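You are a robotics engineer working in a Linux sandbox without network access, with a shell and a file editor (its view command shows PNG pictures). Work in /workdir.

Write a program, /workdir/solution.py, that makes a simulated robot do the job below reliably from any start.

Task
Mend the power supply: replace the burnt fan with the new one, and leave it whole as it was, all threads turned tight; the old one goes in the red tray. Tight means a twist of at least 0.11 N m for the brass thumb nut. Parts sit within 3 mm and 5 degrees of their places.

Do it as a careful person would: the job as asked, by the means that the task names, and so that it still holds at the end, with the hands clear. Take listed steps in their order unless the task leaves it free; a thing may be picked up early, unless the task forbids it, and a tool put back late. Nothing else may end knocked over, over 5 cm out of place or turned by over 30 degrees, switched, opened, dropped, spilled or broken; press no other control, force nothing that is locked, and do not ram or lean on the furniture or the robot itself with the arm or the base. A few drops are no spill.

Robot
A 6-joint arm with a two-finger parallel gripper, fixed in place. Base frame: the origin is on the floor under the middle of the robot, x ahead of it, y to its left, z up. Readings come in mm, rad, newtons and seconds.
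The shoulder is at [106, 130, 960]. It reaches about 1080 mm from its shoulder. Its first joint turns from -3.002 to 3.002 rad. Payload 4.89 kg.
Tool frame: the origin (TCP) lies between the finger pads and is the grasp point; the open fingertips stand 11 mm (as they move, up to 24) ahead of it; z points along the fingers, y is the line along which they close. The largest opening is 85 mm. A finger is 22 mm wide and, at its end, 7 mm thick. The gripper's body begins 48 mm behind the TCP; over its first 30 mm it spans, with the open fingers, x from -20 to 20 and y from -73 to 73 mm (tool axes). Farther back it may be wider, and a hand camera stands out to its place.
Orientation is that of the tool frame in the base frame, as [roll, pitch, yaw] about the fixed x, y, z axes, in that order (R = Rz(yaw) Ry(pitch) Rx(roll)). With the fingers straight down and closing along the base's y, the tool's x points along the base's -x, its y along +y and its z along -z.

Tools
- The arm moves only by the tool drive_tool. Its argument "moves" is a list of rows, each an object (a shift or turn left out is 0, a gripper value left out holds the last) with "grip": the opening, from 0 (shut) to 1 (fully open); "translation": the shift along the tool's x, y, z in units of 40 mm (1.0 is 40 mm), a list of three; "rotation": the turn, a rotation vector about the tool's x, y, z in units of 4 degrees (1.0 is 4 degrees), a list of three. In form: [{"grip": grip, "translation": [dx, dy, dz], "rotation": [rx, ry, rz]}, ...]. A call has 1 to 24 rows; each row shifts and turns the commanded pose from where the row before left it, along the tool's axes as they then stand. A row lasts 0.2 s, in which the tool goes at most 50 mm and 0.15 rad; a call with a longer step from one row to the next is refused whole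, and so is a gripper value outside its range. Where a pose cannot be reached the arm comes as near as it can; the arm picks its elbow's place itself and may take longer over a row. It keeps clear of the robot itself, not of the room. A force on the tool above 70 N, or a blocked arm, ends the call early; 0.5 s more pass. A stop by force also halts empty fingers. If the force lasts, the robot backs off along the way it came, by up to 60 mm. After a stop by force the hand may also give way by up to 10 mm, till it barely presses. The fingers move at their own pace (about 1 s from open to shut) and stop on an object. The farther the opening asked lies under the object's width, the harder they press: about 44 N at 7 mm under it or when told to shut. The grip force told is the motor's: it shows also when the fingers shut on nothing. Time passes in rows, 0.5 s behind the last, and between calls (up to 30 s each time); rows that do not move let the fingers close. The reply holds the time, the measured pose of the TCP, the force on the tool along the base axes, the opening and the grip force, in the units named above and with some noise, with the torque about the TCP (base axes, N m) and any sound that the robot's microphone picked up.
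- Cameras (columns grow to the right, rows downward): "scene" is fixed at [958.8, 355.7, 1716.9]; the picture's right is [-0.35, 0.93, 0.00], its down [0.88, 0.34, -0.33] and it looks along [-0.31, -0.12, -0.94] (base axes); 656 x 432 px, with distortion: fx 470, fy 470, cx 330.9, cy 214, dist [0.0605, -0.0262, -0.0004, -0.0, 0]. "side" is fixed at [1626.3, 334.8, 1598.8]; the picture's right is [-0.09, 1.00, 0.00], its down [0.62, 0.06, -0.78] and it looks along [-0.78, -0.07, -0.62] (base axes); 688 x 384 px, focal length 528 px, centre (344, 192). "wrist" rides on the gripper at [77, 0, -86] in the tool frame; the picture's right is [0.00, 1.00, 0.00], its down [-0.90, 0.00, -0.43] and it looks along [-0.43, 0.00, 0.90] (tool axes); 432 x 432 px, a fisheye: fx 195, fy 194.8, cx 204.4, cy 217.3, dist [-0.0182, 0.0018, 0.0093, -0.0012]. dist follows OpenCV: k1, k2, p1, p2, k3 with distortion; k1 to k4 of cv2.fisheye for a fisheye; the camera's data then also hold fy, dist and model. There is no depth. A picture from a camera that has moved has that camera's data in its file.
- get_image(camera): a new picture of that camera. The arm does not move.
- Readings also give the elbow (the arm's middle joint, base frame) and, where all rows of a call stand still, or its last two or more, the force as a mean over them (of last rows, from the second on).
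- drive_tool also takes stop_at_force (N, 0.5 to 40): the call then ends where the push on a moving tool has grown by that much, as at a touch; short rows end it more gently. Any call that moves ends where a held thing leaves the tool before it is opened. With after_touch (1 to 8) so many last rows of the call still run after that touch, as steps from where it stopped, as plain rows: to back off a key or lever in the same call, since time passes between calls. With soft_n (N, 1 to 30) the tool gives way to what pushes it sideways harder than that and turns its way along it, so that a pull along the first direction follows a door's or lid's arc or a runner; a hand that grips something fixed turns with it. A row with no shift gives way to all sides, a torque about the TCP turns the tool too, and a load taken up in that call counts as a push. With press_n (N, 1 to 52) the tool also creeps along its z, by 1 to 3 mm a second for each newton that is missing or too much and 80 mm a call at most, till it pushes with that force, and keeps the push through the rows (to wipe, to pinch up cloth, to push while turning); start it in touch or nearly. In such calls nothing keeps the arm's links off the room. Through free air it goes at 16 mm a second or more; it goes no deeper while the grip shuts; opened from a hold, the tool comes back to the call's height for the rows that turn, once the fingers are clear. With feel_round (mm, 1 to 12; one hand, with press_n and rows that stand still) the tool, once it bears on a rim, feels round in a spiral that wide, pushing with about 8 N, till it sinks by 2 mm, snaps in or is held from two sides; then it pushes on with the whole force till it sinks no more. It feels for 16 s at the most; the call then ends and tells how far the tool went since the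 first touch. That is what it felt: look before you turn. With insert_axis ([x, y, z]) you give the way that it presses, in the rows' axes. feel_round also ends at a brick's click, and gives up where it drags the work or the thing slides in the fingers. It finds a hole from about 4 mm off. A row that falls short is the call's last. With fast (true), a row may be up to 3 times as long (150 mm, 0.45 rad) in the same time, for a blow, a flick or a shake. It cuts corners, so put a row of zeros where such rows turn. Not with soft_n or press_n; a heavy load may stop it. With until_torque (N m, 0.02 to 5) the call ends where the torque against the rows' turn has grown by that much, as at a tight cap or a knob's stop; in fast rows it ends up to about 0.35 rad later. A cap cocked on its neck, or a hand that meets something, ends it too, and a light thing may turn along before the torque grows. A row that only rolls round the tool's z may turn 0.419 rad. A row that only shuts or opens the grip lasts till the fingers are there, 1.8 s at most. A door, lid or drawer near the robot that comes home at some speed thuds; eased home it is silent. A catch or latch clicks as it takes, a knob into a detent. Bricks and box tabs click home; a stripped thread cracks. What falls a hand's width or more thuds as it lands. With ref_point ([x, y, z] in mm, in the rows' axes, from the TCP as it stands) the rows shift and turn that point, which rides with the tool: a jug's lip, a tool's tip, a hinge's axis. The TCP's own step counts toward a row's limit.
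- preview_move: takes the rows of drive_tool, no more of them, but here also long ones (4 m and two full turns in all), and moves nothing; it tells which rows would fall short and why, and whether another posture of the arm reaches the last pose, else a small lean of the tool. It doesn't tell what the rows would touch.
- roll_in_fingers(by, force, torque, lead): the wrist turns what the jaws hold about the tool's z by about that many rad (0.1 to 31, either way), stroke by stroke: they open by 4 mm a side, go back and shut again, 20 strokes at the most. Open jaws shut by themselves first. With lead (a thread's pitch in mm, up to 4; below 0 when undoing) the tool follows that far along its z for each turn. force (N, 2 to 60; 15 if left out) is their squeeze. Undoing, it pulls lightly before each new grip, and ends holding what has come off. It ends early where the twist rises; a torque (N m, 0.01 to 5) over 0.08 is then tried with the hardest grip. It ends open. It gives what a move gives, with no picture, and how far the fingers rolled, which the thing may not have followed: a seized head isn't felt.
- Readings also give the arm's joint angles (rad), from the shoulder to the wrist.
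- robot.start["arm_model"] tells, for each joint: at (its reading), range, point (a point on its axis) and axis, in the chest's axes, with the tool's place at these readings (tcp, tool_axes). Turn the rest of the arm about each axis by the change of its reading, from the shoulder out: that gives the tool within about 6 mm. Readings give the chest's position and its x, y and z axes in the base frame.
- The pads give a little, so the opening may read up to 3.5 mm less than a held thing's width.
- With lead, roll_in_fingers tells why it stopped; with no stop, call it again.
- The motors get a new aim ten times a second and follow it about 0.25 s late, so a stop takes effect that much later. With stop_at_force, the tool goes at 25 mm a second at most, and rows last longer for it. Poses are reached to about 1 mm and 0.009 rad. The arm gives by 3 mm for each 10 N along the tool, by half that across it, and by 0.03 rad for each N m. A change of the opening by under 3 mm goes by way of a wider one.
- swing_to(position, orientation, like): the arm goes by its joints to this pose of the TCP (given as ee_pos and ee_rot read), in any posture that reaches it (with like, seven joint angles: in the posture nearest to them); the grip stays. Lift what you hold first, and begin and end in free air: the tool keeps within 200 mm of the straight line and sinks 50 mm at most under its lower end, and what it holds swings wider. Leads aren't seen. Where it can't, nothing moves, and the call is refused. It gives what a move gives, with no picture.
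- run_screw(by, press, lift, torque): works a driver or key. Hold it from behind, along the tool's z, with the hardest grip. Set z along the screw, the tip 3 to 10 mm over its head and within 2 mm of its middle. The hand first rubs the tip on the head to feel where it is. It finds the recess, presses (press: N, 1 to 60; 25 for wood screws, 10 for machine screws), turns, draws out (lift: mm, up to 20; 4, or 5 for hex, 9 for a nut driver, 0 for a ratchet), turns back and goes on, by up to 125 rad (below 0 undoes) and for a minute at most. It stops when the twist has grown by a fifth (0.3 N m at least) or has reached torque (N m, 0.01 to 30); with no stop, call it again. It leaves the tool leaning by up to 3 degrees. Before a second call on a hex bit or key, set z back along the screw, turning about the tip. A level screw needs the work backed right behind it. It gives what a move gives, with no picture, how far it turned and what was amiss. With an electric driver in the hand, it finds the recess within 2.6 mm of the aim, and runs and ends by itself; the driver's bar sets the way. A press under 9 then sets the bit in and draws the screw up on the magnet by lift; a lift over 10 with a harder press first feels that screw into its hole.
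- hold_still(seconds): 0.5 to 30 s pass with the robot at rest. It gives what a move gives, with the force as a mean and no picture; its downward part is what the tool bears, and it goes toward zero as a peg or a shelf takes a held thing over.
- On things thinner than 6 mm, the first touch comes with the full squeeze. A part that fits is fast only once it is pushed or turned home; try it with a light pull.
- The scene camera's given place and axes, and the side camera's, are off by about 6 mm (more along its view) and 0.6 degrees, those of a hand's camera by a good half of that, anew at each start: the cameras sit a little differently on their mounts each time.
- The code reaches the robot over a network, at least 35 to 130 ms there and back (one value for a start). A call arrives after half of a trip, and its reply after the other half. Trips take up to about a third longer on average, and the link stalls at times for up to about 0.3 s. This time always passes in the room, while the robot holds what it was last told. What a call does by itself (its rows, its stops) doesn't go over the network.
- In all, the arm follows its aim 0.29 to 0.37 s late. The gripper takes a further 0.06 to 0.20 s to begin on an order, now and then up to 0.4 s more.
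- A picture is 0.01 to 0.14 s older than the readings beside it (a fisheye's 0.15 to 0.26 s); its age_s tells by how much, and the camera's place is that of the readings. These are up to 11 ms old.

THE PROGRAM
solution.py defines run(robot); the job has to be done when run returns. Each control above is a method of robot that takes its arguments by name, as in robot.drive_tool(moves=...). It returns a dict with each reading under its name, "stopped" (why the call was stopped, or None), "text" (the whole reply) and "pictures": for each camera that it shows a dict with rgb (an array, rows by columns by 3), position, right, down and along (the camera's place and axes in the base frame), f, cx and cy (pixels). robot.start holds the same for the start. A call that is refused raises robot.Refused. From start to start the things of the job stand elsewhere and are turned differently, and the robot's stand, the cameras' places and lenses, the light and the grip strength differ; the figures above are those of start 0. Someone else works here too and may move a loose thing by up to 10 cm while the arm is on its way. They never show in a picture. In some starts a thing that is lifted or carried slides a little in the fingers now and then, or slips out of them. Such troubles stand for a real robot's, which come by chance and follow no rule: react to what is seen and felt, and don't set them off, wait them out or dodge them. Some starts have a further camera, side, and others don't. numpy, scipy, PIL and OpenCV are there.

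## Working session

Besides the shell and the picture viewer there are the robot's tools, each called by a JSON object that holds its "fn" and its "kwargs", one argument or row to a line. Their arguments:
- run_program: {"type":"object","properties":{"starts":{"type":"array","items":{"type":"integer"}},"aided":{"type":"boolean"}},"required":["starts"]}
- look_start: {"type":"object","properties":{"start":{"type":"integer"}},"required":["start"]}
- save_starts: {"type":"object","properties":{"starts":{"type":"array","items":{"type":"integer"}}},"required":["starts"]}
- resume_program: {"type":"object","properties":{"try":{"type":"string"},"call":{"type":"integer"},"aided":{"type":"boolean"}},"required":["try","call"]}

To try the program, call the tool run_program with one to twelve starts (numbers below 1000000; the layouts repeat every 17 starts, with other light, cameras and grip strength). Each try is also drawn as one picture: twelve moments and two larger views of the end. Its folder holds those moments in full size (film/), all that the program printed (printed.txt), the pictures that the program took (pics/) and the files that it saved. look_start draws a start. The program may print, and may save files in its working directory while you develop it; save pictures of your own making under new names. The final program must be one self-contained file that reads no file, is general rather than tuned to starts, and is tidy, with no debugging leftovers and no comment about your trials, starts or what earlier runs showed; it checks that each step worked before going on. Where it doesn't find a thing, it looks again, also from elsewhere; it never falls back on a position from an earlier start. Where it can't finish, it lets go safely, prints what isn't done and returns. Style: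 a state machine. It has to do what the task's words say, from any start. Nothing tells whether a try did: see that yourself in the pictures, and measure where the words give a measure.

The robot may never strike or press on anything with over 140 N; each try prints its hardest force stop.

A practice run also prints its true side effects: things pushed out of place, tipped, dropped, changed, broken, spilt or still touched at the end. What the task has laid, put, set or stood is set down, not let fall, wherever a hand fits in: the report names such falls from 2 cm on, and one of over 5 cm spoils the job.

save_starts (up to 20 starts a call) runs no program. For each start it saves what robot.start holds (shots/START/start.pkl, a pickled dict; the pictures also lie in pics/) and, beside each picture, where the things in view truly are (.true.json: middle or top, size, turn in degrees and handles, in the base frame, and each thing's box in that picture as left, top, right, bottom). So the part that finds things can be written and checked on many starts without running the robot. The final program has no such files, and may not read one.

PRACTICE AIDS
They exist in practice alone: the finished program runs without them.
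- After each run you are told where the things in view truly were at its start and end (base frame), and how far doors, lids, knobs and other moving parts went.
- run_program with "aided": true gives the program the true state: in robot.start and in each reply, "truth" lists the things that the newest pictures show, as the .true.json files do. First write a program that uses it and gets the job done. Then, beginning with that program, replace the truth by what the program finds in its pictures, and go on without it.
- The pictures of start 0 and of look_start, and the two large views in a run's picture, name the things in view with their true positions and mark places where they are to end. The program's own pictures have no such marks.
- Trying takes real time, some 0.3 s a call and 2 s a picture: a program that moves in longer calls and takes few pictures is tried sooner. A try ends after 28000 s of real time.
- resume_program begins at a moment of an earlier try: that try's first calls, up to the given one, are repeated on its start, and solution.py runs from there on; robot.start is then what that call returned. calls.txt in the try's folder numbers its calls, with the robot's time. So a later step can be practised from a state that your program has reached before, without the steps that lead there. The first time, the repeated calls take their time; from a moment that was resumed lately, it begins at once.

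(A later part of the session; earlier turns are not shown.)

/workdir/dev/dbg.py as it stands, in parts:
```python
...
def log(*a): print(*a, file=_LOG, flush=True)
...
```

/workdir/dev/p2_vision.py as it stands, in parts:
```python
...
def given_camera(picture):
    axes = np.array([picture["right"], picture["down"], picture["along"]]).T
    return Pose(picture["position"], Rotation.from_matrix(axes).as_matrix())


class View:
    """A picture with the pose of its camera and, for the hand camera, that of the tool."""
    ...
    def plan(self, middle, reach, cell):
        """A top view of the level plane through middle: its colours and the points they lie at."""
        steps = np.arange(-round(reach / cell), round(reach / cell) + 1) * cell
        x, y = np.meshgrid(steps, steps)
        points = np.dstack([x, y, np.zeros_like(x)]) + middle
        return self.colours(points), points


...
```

```bash
cd /workdir; cat dev/p3_arm.py; cat dev/dbg.py; cat dev/mount0.py | head -30; cat dev/e7.py
```

```text
# ---------------------------------------------------------------- the arm

WRIST_HEIGHT = 242.0    # from the TCP back to the wrist's axes


class Setback(Exception):
    """A step did not work; it may be tried again after a new look."""


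class Slipped(Setback):
    """What was held has left the fingers."""


def finger_reach(opening):
    """How far the fingertips stand ahead of the TCP at this opening."""
    return np.interp(opening, (0, 24, 38, 50, 60, 72, 85), (24.1, 23.9, 22.7, 20.8, 18.9, 15.6, 11.0))


class Arm:
    """The robot's controls in terms of poses in the base frame."""

    def __init__(self, robot):
        self.robot, self.reading = robot, robot.start
        self.model = robot.start["arm_model"]
        self.chest = Pose(robot.start["chest position"], np.array(robot.start["chest axes"]).T)
        self.mount = self.tool.inverse() @ given_camera(robot.start["pictures"]["wrist"])

    @property
    def tool(self):
        return Pose(self.reading["ee_pos"], Rotation.from_euler("xyz", self.reading["ee_rot"]).as_matrix())

    @property
    def width(self):
        return self.reading["width"]

    @property
    def roll(self):
        return self.reading["joint angles"][-1]

    def call(self, control, **arguments):
        """Runs a control and gives why it stopped early, or an empty string."""
        try:
            self.reading = getattr(self.robot, control)(**arguments)
        except self.robot.Refused as refusal:
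            raise Setback(f"{control} was refused: {refusal}") from refusal
        stopped = self.reading["stopped"] or ""
        if "left the tool" in stopped:
            raise Slipped("the part slipped out of the fingers")
        if "passed its limit" in stopped or "blocked" in stopped:
            raise Setback("the arm met something")
        return stopped

    def drive(self, rows, **options):
        for first in range(0, len(rows), 24):
            stopped = self.call("drive_tool", moves=rows[first:first + 24], **options)
            if stopped:
                return stopped
        return ""

    @staticmethod
    def row(shift=np.zeros(3), rotation=np.zeros(3)):
        return {"translation": (np.asarray(shift) / 40).tolist(), "rotation": (np.degrees(rotation) / 4).tolist()}

    def forward(self, angles):
        pose = Pose(self.model["tcp"], np.array(self.model["tool_axes"]).T)
        for angle, zero, point, axis in reversed(list(zip(angles, *(self.model[k] for k in ("at", "point", "axis"))))):
            R = turn((angle - zero) * np.array(axis))
            pose = Pose(R @ (pose.p - point) + point, R @ pose.R)
        return self.chest @ pose

    def reaches(self, target):
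        """Whether the arm gets there with its elbow still a little bent and its wrist within range."""
        angles = np.array(self.model["at"])
        swing = wrap(self.bearing(target.p) - self.bearing(self.forward(angles).p))
        angles[0] += swing
        angles[-1] = wrap(angles[-1] + swing - target.yaw + self.forward(self.model["at"]).yaw)
        low, high = (np.array(self.model["range"]) + (0.12, -0.12)).T
        low[3] += 0.12
        moving = high > low

        def errors(values):
            angles[moving] = values
            pose = self.forward(angles)
            return np.r_[pose.p - target.p, 300 * turn_between(pose.R, target.R)]

        start = np.clip(angles, low + 0.01, high - 0.01)[moving]
        return least_squares(errors, start, bounds=(low[moving], high[moving]), max_nfev=40).cost < 0.5

    def bearing(self, point):
        """The direction from the arm's first axis to a point."""
        x, y, _ = point - self.chest.at(self.model["point"][0])
        return np.arctan2(y, x)

    def move(self, target, stride=35.0, **options):
        """Goes straight to target, stride mm a row, rolling the way that the wrist's range allows."""
        start = self.tool
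        roll = self.roll + wrap(self.bearing(target.p) - self.bearing(start.p))
        swing = roll - wrap(roll - target.yaw + start.yaw)
        lean = turn_between(start.R, turn(-swing * UP) @ target.R)
        count = int(np.ceil(max(np.linalg.norm(target.p - start.p) / stride,
                                np.hypot(swing, np.linalg.norm(lean)) / 0.13, 1)))
        path = [Pose(start.p + share * (target.p - start.p), turn(share * swing * UP) @ start.R @ turn(share * lean))
                for share in np.linspace(0, 1, count + 1)]
        return self.drive([self.row(a.local(b.p), turn_between(a.R, b.R)) for a, b in zip(path, path[1:])], **options)

    def shift(self, step, stride, **options):
        """Shifts the commanded pose by a step in base axes, so that its small offsets are kept."""
        count = max(1, int(np.ceil(np.linalg.norm(step) / stride)))
        return self.drive([self.row(step @ self.tool.R / count)] * count, **options)

    def lower(self, depth, stride=1.0, force=3.0):
        """Sinks by depth at the most, and tells whether something was touched on the way."""
        return bool(self.shift(-depth * UP, stride, stop_at_force=force))

    def settle(self, target, point, within=0.3):
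        """Brings a point of the tool frame exactly under or over its place at target.

        The big joints move in coarse steps, so the last millimetre is made by leaning the wrist.
        """
        for attempt in range(14):
            tool = self.tool
            miss, twist = target.at(point) - tool.at(point), turn_between(tool.R, target.R)
            aside = np.linalg.norm(miss[:2])
            if aside > 1.3 or abs(miss[2]) > 1.2 or np.linalg.norm(twist[:2]) > 0.016:
                self.drive([self.row(0.8 * (target.p - tool.p) @ tool.R, 0.8 * twist)])
            elif aside > within + 0.02 * attempt or abs(twist[2]) > 0.005:
                x, y, _ = 0.8 * miss @ tool.R
                lever = WRIST_HEIGHT + point[2]
                rotation = np.array([-y / lever, x / lever, 0.7 * twist[2]])
                self.drive([self.row(np.cross(rotation, WRIST_HEIGHT * UP), rotation)])
            else:
                return

    def spin(self, roll, lead=0.0, stride=0.41, **options):
        """Rolls the wrist to that reading, following a thread of pitch lead."""
        angle = roll - self.roll
        count = max(1, int(np.ceil(abs(angle) / stride)))
        return self.drive([self.row(lead * angle / (2 * np.pi) * UP / count, angle / count * UP)] * count, **options)

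    def grip(self, opening):
        self.drive([{"grip": opening / 85}])

    def look(self):
        self.drive([self.row()])
        tool = self.tool
        return View(self.robot.get_image(camera="wrist")["pictures"]["wrist"], tool @ self.mount, tool)

    def overview(self):
        picture = self.robot.get_image(camera="scene")["pictures"]["scene"]
        return View(picture, given_camera(picture))


import pickle
np.set_printoptions(precision=2, suppress=True, linewidth=200)
_LOG = open('log.txt', 'w'); _SHOTS = []
def log(*a): print(*a, file=_LOG, flush=True)
_call = Arm.call
def _logged(self, control, **arguments):
    try: return _call(self, control, **arguments)
    finally:
        r = self.reading
        log('  .', r['time'], control[:5], len(arguments.get('moves', [])), {k: v for k, v in arguments.items() if k != 'moves'}, r['ee_pos'], r['ee_rot'], 'F', r['ft_force'], 'Tz', r['wrist_torque'][2], 'w', r['width'], r['grasp_force'], 'j7', r['joint angles'][-1], (r['stopped'] or '')[:200], ' | '.join(l for l in r['text'].split('\n') if not l.startswith(('time', 'ee_', 'ft_', 'wrist_t', 'width', 'grasp_f', 'joint', 'elbow', 'chest', 'stopped', 'mean force'))))
Arm.call = _logged
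def _look(self):
    self.drive([self.row()])
    tool = self.tool
    rep = self.robot.get_image(camera='wrist')
    self.truth = rep.get('truth', [])
    view = View(rep['pictures']['wrist'], tool @ self.mount, tool)
    _SHOTS.append((self.reading['time'], rep['pictures']['wrist'], (tool.p, tool.R), (self.mount.p, self.mount.R), self.truth, self.width))
    log('  # shot', len(_SHOTS) - 1, [(t['name'][:9], t['centre'], t['yaw'], t['tilt']) for t in self.truth if 'centre' in t and any(n in t['name'] for n in ('fan', 'thumb', 'power sup'))])
    pickle.dump(_SHOTS[-1], open('shots.pkl', 'ab'))
    return view
Arm.look = _look
MOUNT0 = Pose([78.28147943832384, -1.8392839862676444, -90.14437432535223], np.array([[0.0010207808984821604, -0.903701748393028, -0.4281613106736082], [0.9999900040642531, -0.0009413723919116942, 0.004370994119802826], [-0.0043531342654343184, -0.42816149262796216, 0.9036917541134605]]))
ARM_MODEL = {'at': [-0.33772, 0.09634, 0.0, 1.58877, 1.68564, 1.57062, -0.33807], 'range': [[-2.96706, 2.96706], [-1.65806, 1.95477], [0.0, 0.0], [0.03491, 2.86234], [-1.15192, 4.76475], [-2.96706, 2.96706], [-3.05433, 3.05433]], 'point': [[60.0, 0.0, 0.0], [105.7, 130.2, 0.0], [105.7, 130.2, 0.0], [100.9, -6.9, 423.0], [468.4, -136.0, 378.3], [510.4, -16.1, 378.3], [604.8, -49.3, 278.3]], 'axis': [[0.0, 0.0, 1.0], [0.3313, 0.9435, 0.0], [0.0, 0.0, 0.0], [0.3313, 0.9435, 0.0], [-0.3313, -0.9435, 0.0], [-0.9435, 0.3313, -0.0005], [0.0005, 0.0, -1.0]], 'slides': [False, False, False, False, False, False, False], 'tcp': [604.9, -49.3, 136.3], 'tool_axes': [[-1.0, -0.0003, -0.0005], [-0.0003, 1.0, 0.0], [0.0005, 0.0, -1.0]]}
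def see(arm, outline, guess, free=LEVEL):
    v = arm.look()
    (a, p), = search(v, outline, guess.p, 12)
    p, q = fit(v, p.facing(guess.yaw), outline, free)
    log('see', p.p, round(np.degrees(p.yaw), 2), round(float(a), 2), round(q, 2))
    return p
def run(robot):
    robot.start.setdefault('arm_model', ARM_MODEL); robot.start['pictures'] = {'wrist': robot.get_image(camera='wrist')['pictures']['wrist']}
    arm = Arm(robot); arm.mount = MOUNT0
    seat = Pose.level([778.3, 462.9, 798], np.radians(-21.4))
    arm.move(Pose.downward(seat.p + 62 * UP, seat.yaw + np.pi))
    seat = see(arm, VENT_FACE, seat)
    def pick(top, outline, depth, opening=64):
        arm.move(Pose.downward([*arm.tool.p[:2], 885], arm.tool.yaw)); arm.move(Pose.downward([*top.p[:2], 885], top.yaw + np.pi)); arm.grip(opening)
        arm.move(Pose.downward(top.p + 40 * UP, top.yaw + np.pi))
        top = see(arm, outline, top)
        t = Pose.downward(top.p + (20.8 - depth) * UP, top.yaw + np.pi)
        arm.move(t, 10); arm.settle(t, np.zeros(3), 0.5); arm.grip(0)
        guess = arm.tool.inverse() @ top
        arm.shift(15 * UP, 5); arm.move(Pose.downward([*top.p[:2], 885], top.yaw + np.pi), 20)
        arm.move(Pose.downward([*seat.p[:2], 885], seat.yaw + np.pi), 20); arm.move(Pose.downward([*seat.p[:2], 868], seat.yaw + np.pi), 20)
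        v = arm.look()
        p = v.tool @ guess
        p = search(v, outline, p.p, 6)[0][1].facing(p.yaw)
        p, q = fit(v, p, outline, IN_FINGERS)
        hold = v.tool.inverse() @ p
        log('hold', guess.p, hold.p, np.degrees(turn_between(guess.R, hold.R)), q)
        return hold
    def trial(hold, thick, off, yaw, feel=False):
        goal = seat @ Pose.level([off[0], off[1], 35 + 1.5 + thick], np.radians(yaw))
        t = goal @ hold.inverse(); low = hold.at([0, 0, -thick])
        arm.move(t, 5); arm.settle(t, low)
        rel = lambda: seat.local(arm.tool.at(low))
        before = rel()
        touched = arm.lower(7, 0.5, 4)
        log('TRIAL', off, yaw, 'before', before, 'touched', touched, 'after', rel(), np.round(arm.reading['ft_force'], 1))
        if feel and touched:
            arm.drive([arm.row()] * 24, press_n=8, feel_round=3)
            log('FELT', rel(), arm.reading['stopped'])
    def back():
        arm.shift((870 - arm.tool.p[2]) * UP, 2); arm.look()
    hold = pick(Pose.level([584, 534, 770], np.radians(-41)), FAN_FACE, 15)
    for off, yaw in [((0, 0), 0), ((0.7, 0), 0), ((0, -0.7), 0), ((-1.2, 0), 0), ((0, 1.2), 0), ((0, 0), 2), ((1.8, 0), 0)]:
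        trial(hold, 20, off, yaw); back()
    trial(hold, 20, (0, 2.5), 0, True); back()
    trial(hold, 20, (0, 0), 0, True)
    log('SEATED', arm.lower(34, 1.5, 6), seat.local(arm.tool.at(hold.at([0, 0, -20]))))
    arm.grip(62); arm.shift(35 * UP, 10)
    fan = see(arm, FAN_FACE, seat.raised(20))
    log('FAN', seat.local(fan.p))
    seat = fan.raised(-20)
    hold = pick(Pose.level([724, 378, 758], np.radians(-21)), GUARD_FACE, 6.5)
    for off, yaw in [((0, 0), 0), ((0.7, 0), 0), ((0, 1.2), 0), ((-1.8, 0), 0)]:
        trial(hold, 8, off, yaw); back()
    trial(hold, 8, (0, 0), 0, True)
    log('SEATED', arm.lower(14, 1, 6), seat.local(arm.tool.at(hold.at([0, 0, -8]))))
    arm.grip(62); arm.shift(30 * UP, 10)
    see(arm, GUARD_FACE, seat.raised(28))
```

```bash
cd /workdir; tail -60 runs/009_start0/log.txt | cut -c1-330; ls runs/009_start0 runs/009_start0/film; cat dev/t2.py; cat dev/mont.py
```

```text
  . 662.9 drive 1 {} [779.0, 466.0, 861.4] [3.14, 0.0, 2.775] F [-0.3, 0.1, 0.2] Tz 0.0 w 49.7 42.2 j7 0.784  
  . 663.9 drive 1 {} [779.5, 465.3, 861.1] [3.14, 0.0, 2.775] F [1.1, 0.1, -0.2] Tz -0.02 w 49.7 42.6 j7 0.784  
  . 664.9 drive 1 {} [779.5, 465.3, 861.1] [3.14, 0.0, 2.766] F [-0.2, 0.3, -0.5] Tz -0.01 w 49.7 41.8 j7 0.792  
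  . 665.9 drive 1 {} [778.1, 465.5, 862.2] [3.14, 0.0, 2.766] F [-0.3, -0.6, 0.1] Tz 0.0 w 49.7 42.4 j7 0.794  
  . 667.0 drive 1 {} [779.4, 465.3, 862.8] [3.14, 0.0, 2.775] F [0.4, 0.1, -0.7] Tz 0.0 w 49.7 42.6 j7 0.784  
  . 668.0 drive 1 {} [779.3, 465.1, 860.6] [3.14, 0.0, 2.775] F [0.2, -0.7, -1.0] Tz -0.01 w 49.7 42.1 j7 0.784  
  . 669.0 drive 1 {} [778.3, 465.8, 860.5] [-3.14, -0.005, 2.768] F [0.0, 0.9, 0.1] Tz -0.03 w 49.7 42.0 j7 0.792  
  . 670.0 drive 1 {} [778.3, 465.8, 859.7] [-3.141, -0.004, 2.768] F [-0.9, -0.6, 0.1] Tz 0.01 w 49.7 42.6 j7 0.791  
  . 671.1 drive 1 {} [779.5, 465.3, 861.5] [-3.141, -0.004, 2.768] F [-0.4, 0.3, 0.6] Tz -0.01 w 49.7 42.3 j7 0.791  
  . 674.2 drive 14 {'stop_at_force': 4} [780.0, 464.3, 859.6] [-3.141, -0.004, 2.768] F [-0.4, 0.2, 1.1] Tz 0.03 w 49.7 42.2 j7 0.789 stopped in row 12: the force on the tool changed by as much as was asked; the commanded pose now lies on the row's line, as far along as the tool got 
TRIAL (0, 2.5) 0 before [ 0.37  2.48 36.72] touched True after [ 1.2   1.73 34.82] [-0.4  0.2  1.1]
  . 679.9 drive 24 {'press_n': 8, 'feel_round': 3} [778.9, 463.5, 824.4] [3.14, 0.0, 2.777] F [0.4, -0.7, 0.3] Tz 0.01 w 49.7 42.7 j7 0.78 stopped in row 24: it sank and bears again, or is held from two sides; the commanded pose is now the measured one the tool went since the first touch: [-1.0, -1.0, -35.0]
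FELT [ 0.57  0.65 -0.38] stopped in row 24: it sank and bears again, or is held from two sides; the commanded pose is now the measured one
  . 685.3 drive 23 {} [778.7, 463.9, 870.5] [-3.141, -0.002, 2.777] F [0.3, -0.5, 0.0] Tz 0.0 w 49.7 42.7 j7 0.78  
  . 686.3 drive 1 {} [778.7, 463.9, 870.5] [-3.141, -0.002, 2.777] F [-0.7, 0.0, -0.9] Tz 0.01 w 49.7 41.7 j7 0.78  
  # shot 10 [('power sup', [739.0, 478.0, 791.0], -21.0, 0), ('new fan', [779.0, 464.0, 854.0], -21.0, 0), ('blue fan ', [724.0, 378.0, 754.0], -21.0, 0), ('brass thu', [711.0, 458.0, 804.0], 158.0, 0), ('brass thu', [734.0, 515.0, 804.0], -165.0, 0), ('burnt fan', [879.0, 384.0, 764.0], -50.0, 0)]
  . 687.7 drive 2 {} [778.0, 462.3, 861.2] [3.142, -0.002, 2.768] F [-0.3, 0.4, -0.3] Tz 0.04 w 49.7 42.0 j7 0.789  
  . 688.7 drive 1 {} [778.8, 462.7, 861.2] [3.142, 0.0, 2.768] F [0.1, 1.3, 0.0] Tz -0.01 w 49.7 42.4 j7 0.789  
  . 689.8 drive 1 {} [778.3, 464.0, 861.0] [3.135, -0.007, 2.777] F [0.3, 0.0, 0.6] Tz 0.0 w 49.7 42.6 j7 0.778  
  . 690.8 drive 1 {} [777.7, 463.3, 860.9] [3.14, -0.002, 2.77] F [-0.3, 0.3, -1.0] Tz 0.02 w 49.7 41.9 j7 0.787  
  . 691.8 drive 1 {} [778.8, 463.3, 860.9] [3.138, -0.003, 2.77] F [-0.1, -0.3, 0.5] Tz 0.01 w 49.7 42.5 j7 0.785  
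  . 692.9 drive 1 {} [778.7, 463.3, 860.7] [3.138, -0.003, 2.77] F [-0.9, -0.5, -0.7] Tz 0.03 w 49.7 42.4 j7 0.785  
  . 693.9 drive 1 {} [777.4, 461.6, 861.1] [3.138, -0.003, 2.77] F [0.2, 0.4, 0.0] Tz -0.03 w 49.7 42.5 j7 0.784  
  . 694.9 drive 1 {} [777.8, 463.1, 861.4] [-3.14, -0.011, 2.77] F [-0.6, -0.6, -0.6] Tz -0.02 w 49.7 42.3 j7 0.785  
  . 696.0 drive 1 {} [777.8, 463.1, 861.3] [-3.138, -0.011, 2.77] F [0.3, 0.1, 0.3] Tz 0.0 w 49.7 42.6 j7 0.785  
  . 697.0 drive 1 {} [779.1, 462.3, 861.1] [3.138, -0.004, 2.779] F [0.5, 0.4, -1.1] Tz -0.03 w 49.7 42.2 j7 0.775  
  . 698.0 drive 1 {} [779.1, 462.3, 861.1] [3.138, -0.003, 2.77] F [0.3, 0.3, -0.4] Tz -0.01 w 49.7 42.4 j7 0.784  
  . 699.1 drive 1 {} [777.6, 463.9, 861.0] [-3.138, -0.011, 2.77] F [-0.5, 0.1, -0.5] Tz -0.01 w 49.7 42.3 j7 0.787  
  . 700.1 drive 1 {} [779.2, 463.2, 860.6] [-3.138, -0.011, 2.77] F [0.7, 0.5, 0.2] Tz 0.02 w 49.7 42.3 j7 0.785  
  . 701.1 drive 1 {} [778.7, 463.9, 861.3] [-3.138, -0.011, 2.77] F [-0.1, 0.1, -0.3] Tz 0.02 w 49.7 42.1 j7 0.785  
  . 702.1 drive 1 {} [778.0, 463.5, 861.3] [-3.14, -0.011, 2.77] F [-0.9, -0.2, -0.1] Tz 0.0 w 49.7 42.3 j7 0.785  
  . 705.8 drive 14 {'stop_at_force': 4} [777.9, 463.4, 853.5] [-3.14, -0.009, 2.77] F [2.4, -0.9, 0.1] Tz -0.04 w 49.7 42.3 j7 0.787  
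TRIAL (0, 0) 0 before [-0.56  0.23 36.52] touched False after [-0.56  0.1  28.72] [ 2.4 -0.9  0.1]
  . 711.2 drive 23 {'stop_at_force': 6} [778.6, 463.6, 824.8] [-3.141, -0.009, 2.77] F [0.0, 0.1, 0.7] Tz -0.01 w 49.7 42.7 j7 0.785 stopped in row 23: the force on the tool changed by as much as was asked; the commanded pose now lies on the row's line, as far along as the tool got 
SEATED True [0.02 0.57 0.02]
  . 712.7 drive 1 {} [778.6, 463.7, 824.8] [-3.141, -0.007, 2.77] F [0.0, 0.7, 1.3] Tz -0.03 w 62.6 0.0 j7 0.785  
  . 714.3 drive 4 {} [777.6, 463.5, 860.4] [3.14, -0.005, 2.77] F [0.2, -0.5, -0.7] Tz 0.01 w 62.6 0.1 j7 0.785  
  . 715.3 drive 1 {} [777.5, 463.5, 860.4] [-3.141, -0.007, 2.77] F [0.0, 0.5, 0.3] Tz -0.01 w 62.6 0.0 j7 0.785  
  # shot 11 [('power sup', [739.0, 478.0, 791.0], -21.0, 0), ('new fan', [778.0, 464.0, 808.0], -21.0, 0), ('blue fan ', [724.0, 378.0, 754.0], -21.0, 0), ('brass thu', [711.0, 458.0, 804.0], 158.0, 0), ('brass thu', [734.0, 515.0, 804.0], -165.0, 0), ('burnt fan', [879.0, 384.0, 764.0], -50.0, 0)]
see [778.05 463.92 818.  ] 11.2 0.64 0.59
FAN [-0.5   0.74 20.  ]
  . 716.5 drive 1 {} [778.9, 462.8, 883.8] [-3.142, -0.005, 2.77] F [-0.3, 0.0, 0.5] Tz 0.0 w 62.6 0.1 j7 0.785  
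  . 718.1 drive 3 {} [722.1, 376.5, 887.3] [-3.14, 0.002, 2.778] F [-0.5, -0.4, -0.3] Tz 0.02 w 62.6 0.0 j7 0.705  
  . 720.0 drive 1 {} [722.1, 376.6, 887.3] [-3.14, 0.002, 2.778] F [1.0, -0.5, 0.0] Tz 0.02 w 64.0 0.0 j7 0.705  
  . 721.5 drive 3 {} [725.2, 377.9, 797.3] [-3.14, 0.002, 2.778] F [0.3, 0.2, -0.2] Tz 0.02 w 64.0 0.0 j7 0.705  
  . 722.5 drive 1 {} [725.2, 377.9, 797.4] [-3.14, 0.002, 2.778] F [-0.4, 0.0, 0.6] Tz 0.03 w 64.0 0.0 j7 0.705  
  # shot 12 [('power sup', [739.0, 478.0, 791.0], -21.0, 0), ('new fan', [778.0, 464.0, 808.0], -21.0, 0), ('blue fan ', [724.0, 378.0, 754.0], -21.0, 0), ('brass thu', [711.0, 458.0, 804.0], 158.0, 0), ('brass thu', [734.0, 515.0, 804.0], -165.0, 0), ('burnt fan', [879.0, 384.0, 764.0], -50.0, 0)]
see [723.8  378.63 758.  ] -21.56 0.89 0.85
  . 724.1 drive 3 {} [724.2, 380.2, 777.1] [3.129, 0.004, 2.763] F [-2.5, -2.8, 8.5] Tz 0.05 w 64.0 0.1 j7 0.721  
  . 725.1 drive 1 {} [724.5, 380.4, 776.4] [3.119, 0.0, 2.766] F [-4.3, -2.6, 15.3] Tz 0.1 w 64.4 2.4 j7 0.714  
  . 726.1 drive 1 {} [724.4, 379.5, 776.7] [3.13, 0.003, 2.768] F [-2.6, -0.1, 22.5] Tz 0.19 w 65.1 5.6 j7 0.716  
  . 727.2 drive 1 {} [724.3, 379.4, 776.4] [3.126, 0.003, 2.766] F [-5.6, 0.0, 29.0] Tz 0.22 w 65.8 6.9 j7 0.716  
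  . 728.2 drive 1 {} [724.3, 379.3, 776.3] [3.126, 0.002, 2.768] F [-4.8, -1.0, 33.3] Tz 0.24 w 66.4 8.1 j7 0.714  
  . 729.2 drive 1 {} [724.3, 379.0, 776.3] [3.129, 0.002, 2.769] F [-8.5, -0.2, 40.5] Tz 0.28 w 66.4 9.6 j7 0.712  
  . 730.2 drive 1 {} [724.2, 379.0, 776.1] [3.129, 0.005, 2.768] F [-8.5, -0.9, 45.5] Tz 0.42 w 66.3 10.4 j7 0.714  
  . 731.2 drive 1 {} [724.2, 378.8, 775.9] [3.126, 0.004, 2.768] F [-9.8, -1.0, 49.9] Tz 0.42 w 66.8 12.3 j7 0.712  
  . 732.3 drive 1 {} [724.2, 378.8, 775.7] [3.124, 0.005, 2.768] F [-11.6, -3.2, 58.2] Tz 0.46 w 66.8 12.6 j7 0.712  
  . 734.0 drive 1 {} [724.1, 378.5, 775.8] [3.129, 0.002, 2.77] F [-10.6, -2.5, 62.0] Tz 0.49 w 67.2 15.1 j7 0.712  
  . 735.0 drive 1 {} [724.0, 378.3, 775.8] [3.131, 0.007, 2.766] F [-11.3, -4.2, 67.7] Tz 0.6 w 67.6 15.6 j7 0.717  
  . 736.1 drive 1 {} [724.5, 376.2, 771.7] [3.101, 0.004, 2.77] F [-2.2, -5.7, -2.8] Tz -0.01 w 78.6 0.0 j7 0.702 stopped in row 1: the force on the tool passed its limit at 73 N (the readings are from after the stop); the commanded pose is now the measured one stops so far: 1, the hardest at 73 N
runs/009_start0:
calls.txt
film
film.png
log.txt
pics
printed.txt
shots.pkl
solution.py

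runs/009_start0/film:
00_514s.png
01_543s.png
02_543s.png
03_572s.png
04_602s.png
05_602s.png
06_635s.png
07_635s.png
08_669s.png
09_706s.png
10_706s.png
11_736s.png
import pickle, time
exec(open('dev/p1_head.py').read()+open('dev/p2_vision.py').read())
np.set_printoptions(precision=2,suppress=True,linewidth=200)
def draw(v,p,o,h=30,ch=None):
    u=np.arange(-h,h,h/200); X,Y=np.meshgrid(u,-u)
    im=v.colours(p.at(np.dstack([X,Y,0*X])))
    im=im[:,:,::-1] if ch is None else np.dstack([im@o.channel]*3)
    im=np.clip(im*250/np.percentile(im,99),0,255).astype(np.uint8).copy()
    rays,cl=trace(v,p,o,0.6*o.reach)
    eye,d=p.local(v.camera.p),rays@v.camera.R.T@p.R
    hits=eye-d*((eye[2]-o.points[:,2:])/d[:,2:])
    for q,hh,c in zip(o.points,hits,cl):
        cv2.circle(im,(int((q[0]+h)*200/h),int((h-q[1])*200/h)),1,(0,255,0),-1)
        if c>0.3: cv2.circle(im,(int((hh[0]+h)*200/h),int((h-hh[1])*200/h)),1,(0,0,255),-1)
    e=np.sum((hits-o.points)*o.normals,1)
    print('swell',np.array([np.median(e[(o.groups==g)&(cl>0.3)]) for g in np.unique(o.groups)]),'clear',np.array([np.mean(cl[o.groups==g]>0.3) for g in np.unique(o.groups)]))
    return im

NOM=Pose([77,0,-86],Rotation.from_matrix(np.array([[0,1,0],[-0.9032,0,-0.4293],[-0.4293,0,0.9032]]).T).as_matrix())
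def toolof(l): return Pose(l['ee_pos'],Rotation.from_euler('xyz',l['ee_rot']).as_matrix())
def mk(e,mount): return View(e[1]['pictures']['wrist'],toolof(e[2])@mount,toolof(e[2]))
import sys, cv2, numpy as np
# usage: mont.py out cols scale crop(x0,y0,x1,y1|-) files...
out, cols, sc, crop = sys.argv[1], int(sys.argv[2]), float(sys.argv[3]), sys.argv[4]
ims=[]
for f in sys.argv[5:]:
    im=cv2.imread(f)
    if crop!='-':
        x0,y0,x1,y1=map(int,crop.split(',')); im=im[y0:y1,x0:x1]
    im=cv2.resize(im,None,fx=sc,fy=sc,interpolation=cv2.INTER_CUBIC if sc>1 else cv2.INTER_AREA)
    cv2.putText(im,f.split('/')[-1][:14],(4,14),0,0.5,(0,255,255),1)
    ims.append(im)
h=max(i.shape[0] for i in ims); w=max(i.shape[1] for i in ims)
ims=[cv2.copyMakeBorder(i,0,h-i.shape[0],0,w-i.shape[1],0) for i in ims]
while len(ims)%cols: ims.append(np.zeros_like(ims[0]))
cv2.imwrite(out,np.vstack([np.hstack(ims[r:r+cols]) for r in range(0,len(ims),cols)]))
```

View /workdir/start0/pics/000_scene.png

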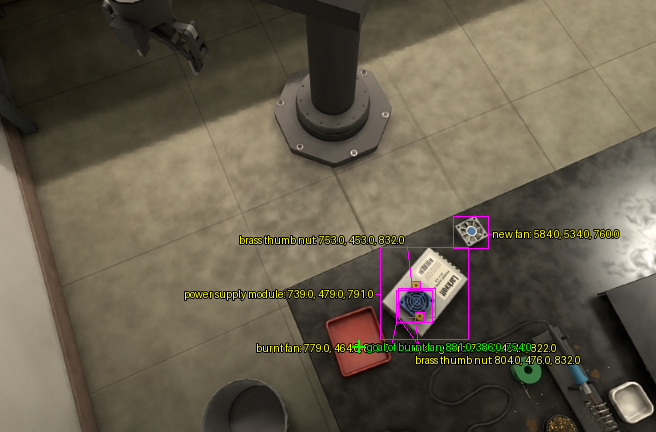

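```bash
cd /workdir; cat > dev/t10.py <<'E'
exec(open('dev/t2.py').read())
import json
ims=[]
for s in range(17):
    st=pickle.load(open(f'shots/{s}/start.pkl','rb'))
    pic=st['pictures']['scene']; v=View(pic,given_camera(pic))
    import glob
    tr=json.load(open(glob.glob(f'shots/{s}/pics/*scene.true.json')[0]))
    if s==0: print(tr)
    col,pts=v.plan(np.array([700,250,770.]),550,3.0)
    im=np.clip(col[:,:,::-1],0,255).astype(np.uint8).copy()
    cv2.putText(im,str(s),(4,14),0,0.5,(0,255,255),1)
    ims.append(im)
    print(s,list(st['pictures']),np.array(pic['position']),st['ee_pos'],st['chest position'])
ims.append(ims[0]*0)
cv2.imwrite('v/a.png',np.vstack([np.hstack(ims[r:r+6]) for r in range(0,18,6)]))
E
python3 dev/t10.py
```

```text
{'time_s': 0.0, 'things': [{'name': 'power supply module', 'centre': [739.0, 479.0, 791.0], 'size': [164.0, 100.0, 83.0], 'yaw': -21.0, 'tilt': 0, 'foot_top_z': [750.0, 833.0], 'box': [380, 247, 468, 339]}, {'name': 'new fan', 'centre': [584.0, 534.0, 760.0], 'size': [50.0, 50.0, 20.0], 'yaw': -41.0, 'tilt': 0, 'foot_top_z': [750.0, 770.0], 'box': [453, 216, 488, 248]}, {'name': 'blue fan guard', 'centre': [779.0, 464.0, 822.0], 'size': [50.0, 50.0, 8.0], 'yaw': -21.0, 'tilt': 0, 'foot_top_z': [818.0, 826.0], 'box': [398, 288, 435, 317]}, {'name': 'brass thumb nut', 'centre': [753.0, 453.0, 832.0], 'size': [16.0, 15.0, 12.0], 'yaw': -21.0, 'tilt': 0, 'foot_top_z': [826.0, 838.0], 'box': [411, 281, 420, 290]}, {'name': 'brass thumb nut', 'centre': [804.0, 476.0, 832.0], 'size': [16.0, 15.0, 12.0], 'yaw': -21.0, 'tilt': 0, 'foot_top_z': [826.0, 838.0], 'box': [415, 312, 424, 321]}, {'name': 'burnt fan', 'centre': [779.0, 464.0, 808.0], 'size': [50.0, 50.0, 20.0], 'yaw': -21.0, 'tilt': 0, 'foot_top_z': [798.0, 818.0], 'box': [396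, 290, 432, 322]}, {'name': 'red tray', 'top': [881.0, 386.0, 754.0], 'size': [88.0, 98.0], 'yaw': -50.0}]}
0 ['scene', 'wrist', 'side'] [ 958.8  355.7 1716.9] [604.9, -49.0, 1096.4] [0.0, -0.0, 959.9]
1 ['scene', 'wrist', 'side'] [ 502.8  566.2 1739. ] [416.6, 351.0, 1060.4] [-0.1, -0.1, 960.0]
2 ['scene', 'wrist', 'side'] [ 364.4  663.3 1728.1] [108.6, 503.5, 1006.7] [-0.0, -0.0, 960.0]
3 ['scene', 'wrist', 'side'] [ 644.3  587.7 1735.9] [112.8, 543.6, 1058.9] [-0.1, -0.0, 960.1]
4 ['scene', 'wrist', 'side'] [ 653.1  735.  1694.4] [174.1, 417.3, 1061.1] [-0.0, -0.2, 960.0]
5 ['scene', 'wrist', 'side'] [ 693.5  542.  1717.4] [593.5, 190.3, 1053.2] [-0.1, 0.2, 960.0]
6 ['scene', 'wrist', 'side'] [ 754.9    2.8 1813.5] [404.1, -168.9, 1056.6] [0.0, -0.0, 959.9]
7 ['scene', 'wrist', 'side'] [ 666.8  559.6 1717.7] [553.0, 89.6, 1011.1] [-0.0, -0.1, 960.0]
8 ['scene', 'wrist', 'side'] [ 548.4  -11.9 1789.1] [565.3, -127.0, 1099.6] [0.1, 0.1, 959.9]
9 ['scene', 'wrist', 'side'] [ 648.4  681.9 1708.1] [298.6, 522.3, 1011.4] [-0.1, 0.1, 960.0]
10 ['scene', 'wrist', 'side'] [ 426.6  483.4 1768.2] [515.4, -13.8, 1012.6] [0.0, -0.1, 960.1]
11 ['scene', 'wrist', 'side'] [ 246.8  519.1 1668.3] [508.4, 244.2, 1110.1] [-0.2, -0.1, 960.0]
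12 ['scene', 'wrist', 'side'] [ 389.6  771.9 1721.3] [89.5, 456.0, 1041.5] [-0.1, 0.0, 959.9]
13 ['scene', 'wrist', 'side'] [ 513.6  665.7 1644.8] [545.7, 329.9, 1054.0] [0.0, 0.1, 960.2]
14 ['scene', 'wrist', 'side'] [ 716.5  222.  1708.6] [542.8, 140.3, 1080.5] [-0.2, -0.0, 960.1]
15 ['scene', 'wrist', 'side'] [ 684.6  328.5 1722.6] [93.0, 487.2, 1101.0] [-0.0, 0.0, 960.1]
16 ['scene', 'wrist', 'side'] [ 756.3  307.7 1753.8] [250.5, 594.6, 1055.2] [-0.0, -0.1, 959.7]
```

View /workdir/v/a.png

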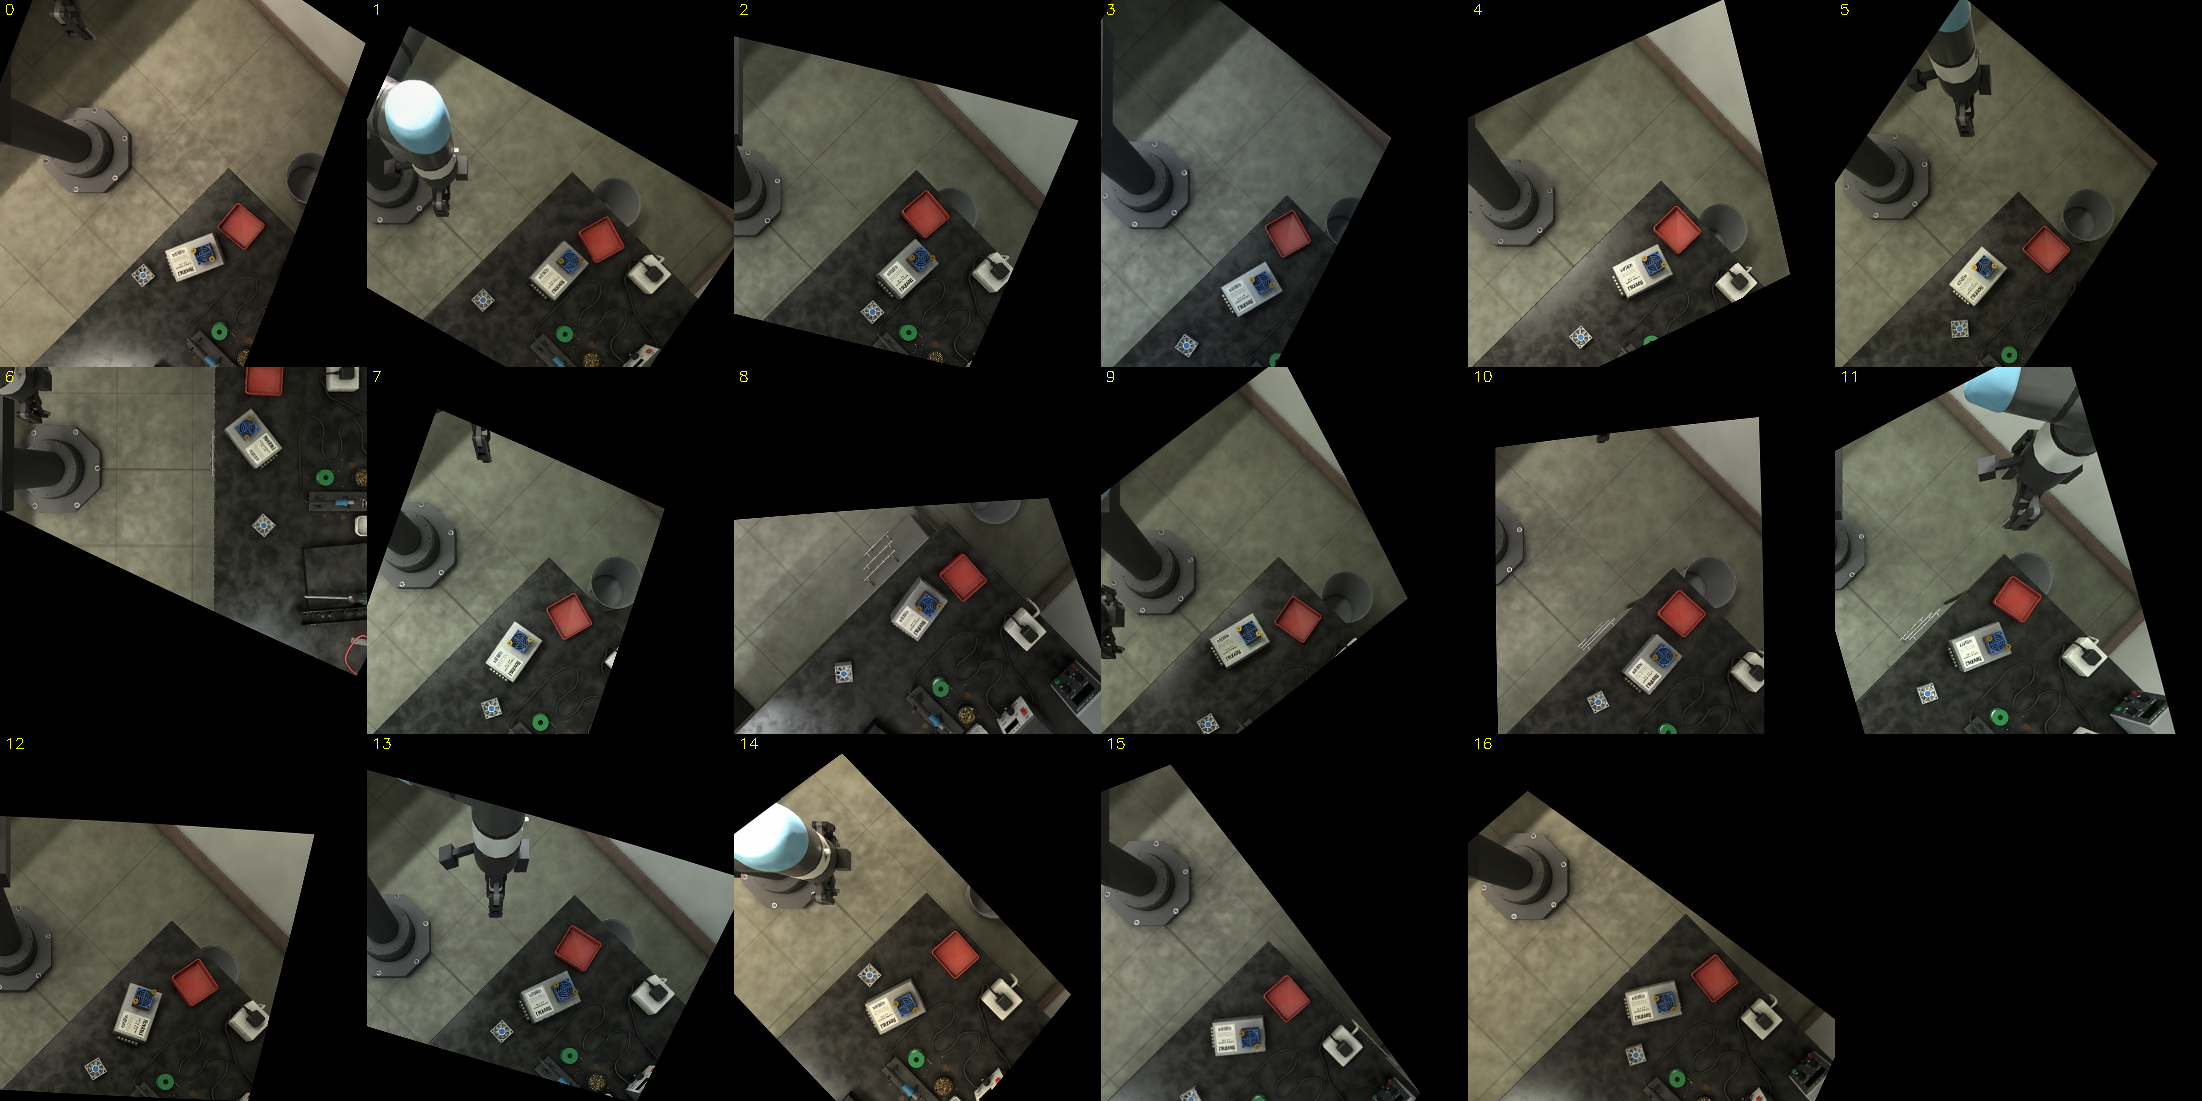

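```bash
cd /workdir; cat > dev/t11.py <<'E'
exec(open('dev/t2.py').read())
L=pickle.load(open('runs/006_start0/log.pkl','rb'))
ims=[]
for i,e in enumerate(L):
    print(i,e[0],e[2]['ee_pos'],e[2]['ee_rot'],e[2]['width'])
    im=e[1]['pictures']['wrist']['rgb'][:,:,::-1].copy()
    cv2.putText(im,f'{i} {e[0]}',(4,14),0,0.5,(0,255,255),1); ims.append(im)
while len(ims)%5: ims.append(ims[0]*0)
cv2.imwrite('v/a.png',np.vstack([np.hstack(ims[r:r+5]) for r in range(0,len(ims),5)]))
E
python3 dev/t11.py
```

```text
0 nut on psu [711.1, 458.6, 879.0] [-3.138, -0.002, 2.766] 30.4
1  [804.1, 474.5, 851.7] [3.14, -0.001, 0.173] 24.7
2 guard [779.1, 463.3, 880.9] [3.136, -0.005, 2.778] 63.5
3 guard held [778.5, 463.6, 841.1] [3.141, 0.007, 2.772] 49.9
4 guard held [778.3, 463.5, 866.9] [3.14, 0.007, 2.772] 49.9
5 guard on table [724.0, 377.6, 818.2] [-3.141, 0.0, 2.778] 63.7
6 burnt [781.5, 464.7, 878.1] [-3.14, -0.002, 2.77] 63.7
7 burnt [777.1, 462.9, 850.8] [-3.141, 0.0, 2.771] 63.7
8 burnt held [778.8, 462.1, 869.8] [-3.14, 0.0, 2.779] 50.1
9 tray [877.6, 385.9, 851.2] [-3.141, 0.0, 2.269] 61.7
10 bare [779.4, 461.3, 880.8] [3.138, 0.004, 2.773] 61.7
11 bare [778.8, 464.8, 858.6] [-3.14, -0.006, 2.782] 61.7
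12 bare [778.2, 465.1, 867.4] [3.14, 0.003, 1.203] 61.7
13 bare [778.3, 465.2, 867.8] [3.142, 0.0, -1.941] 61.7
14 new [582.7, 535.4, 799.1] [-3.14, -0.005, 2.423] 61.7
15 new held [584.6, 533.6, 776.3] [-3.14, -0.005, 2.423] 49.8
16 new held [779.5, 463.7, 876.0] [3.14, 0.009, 2.775] 49.8
17 new held [778.9, 463.8, 863.9] [-3.14, 0.002, 2.775] 49.8
```

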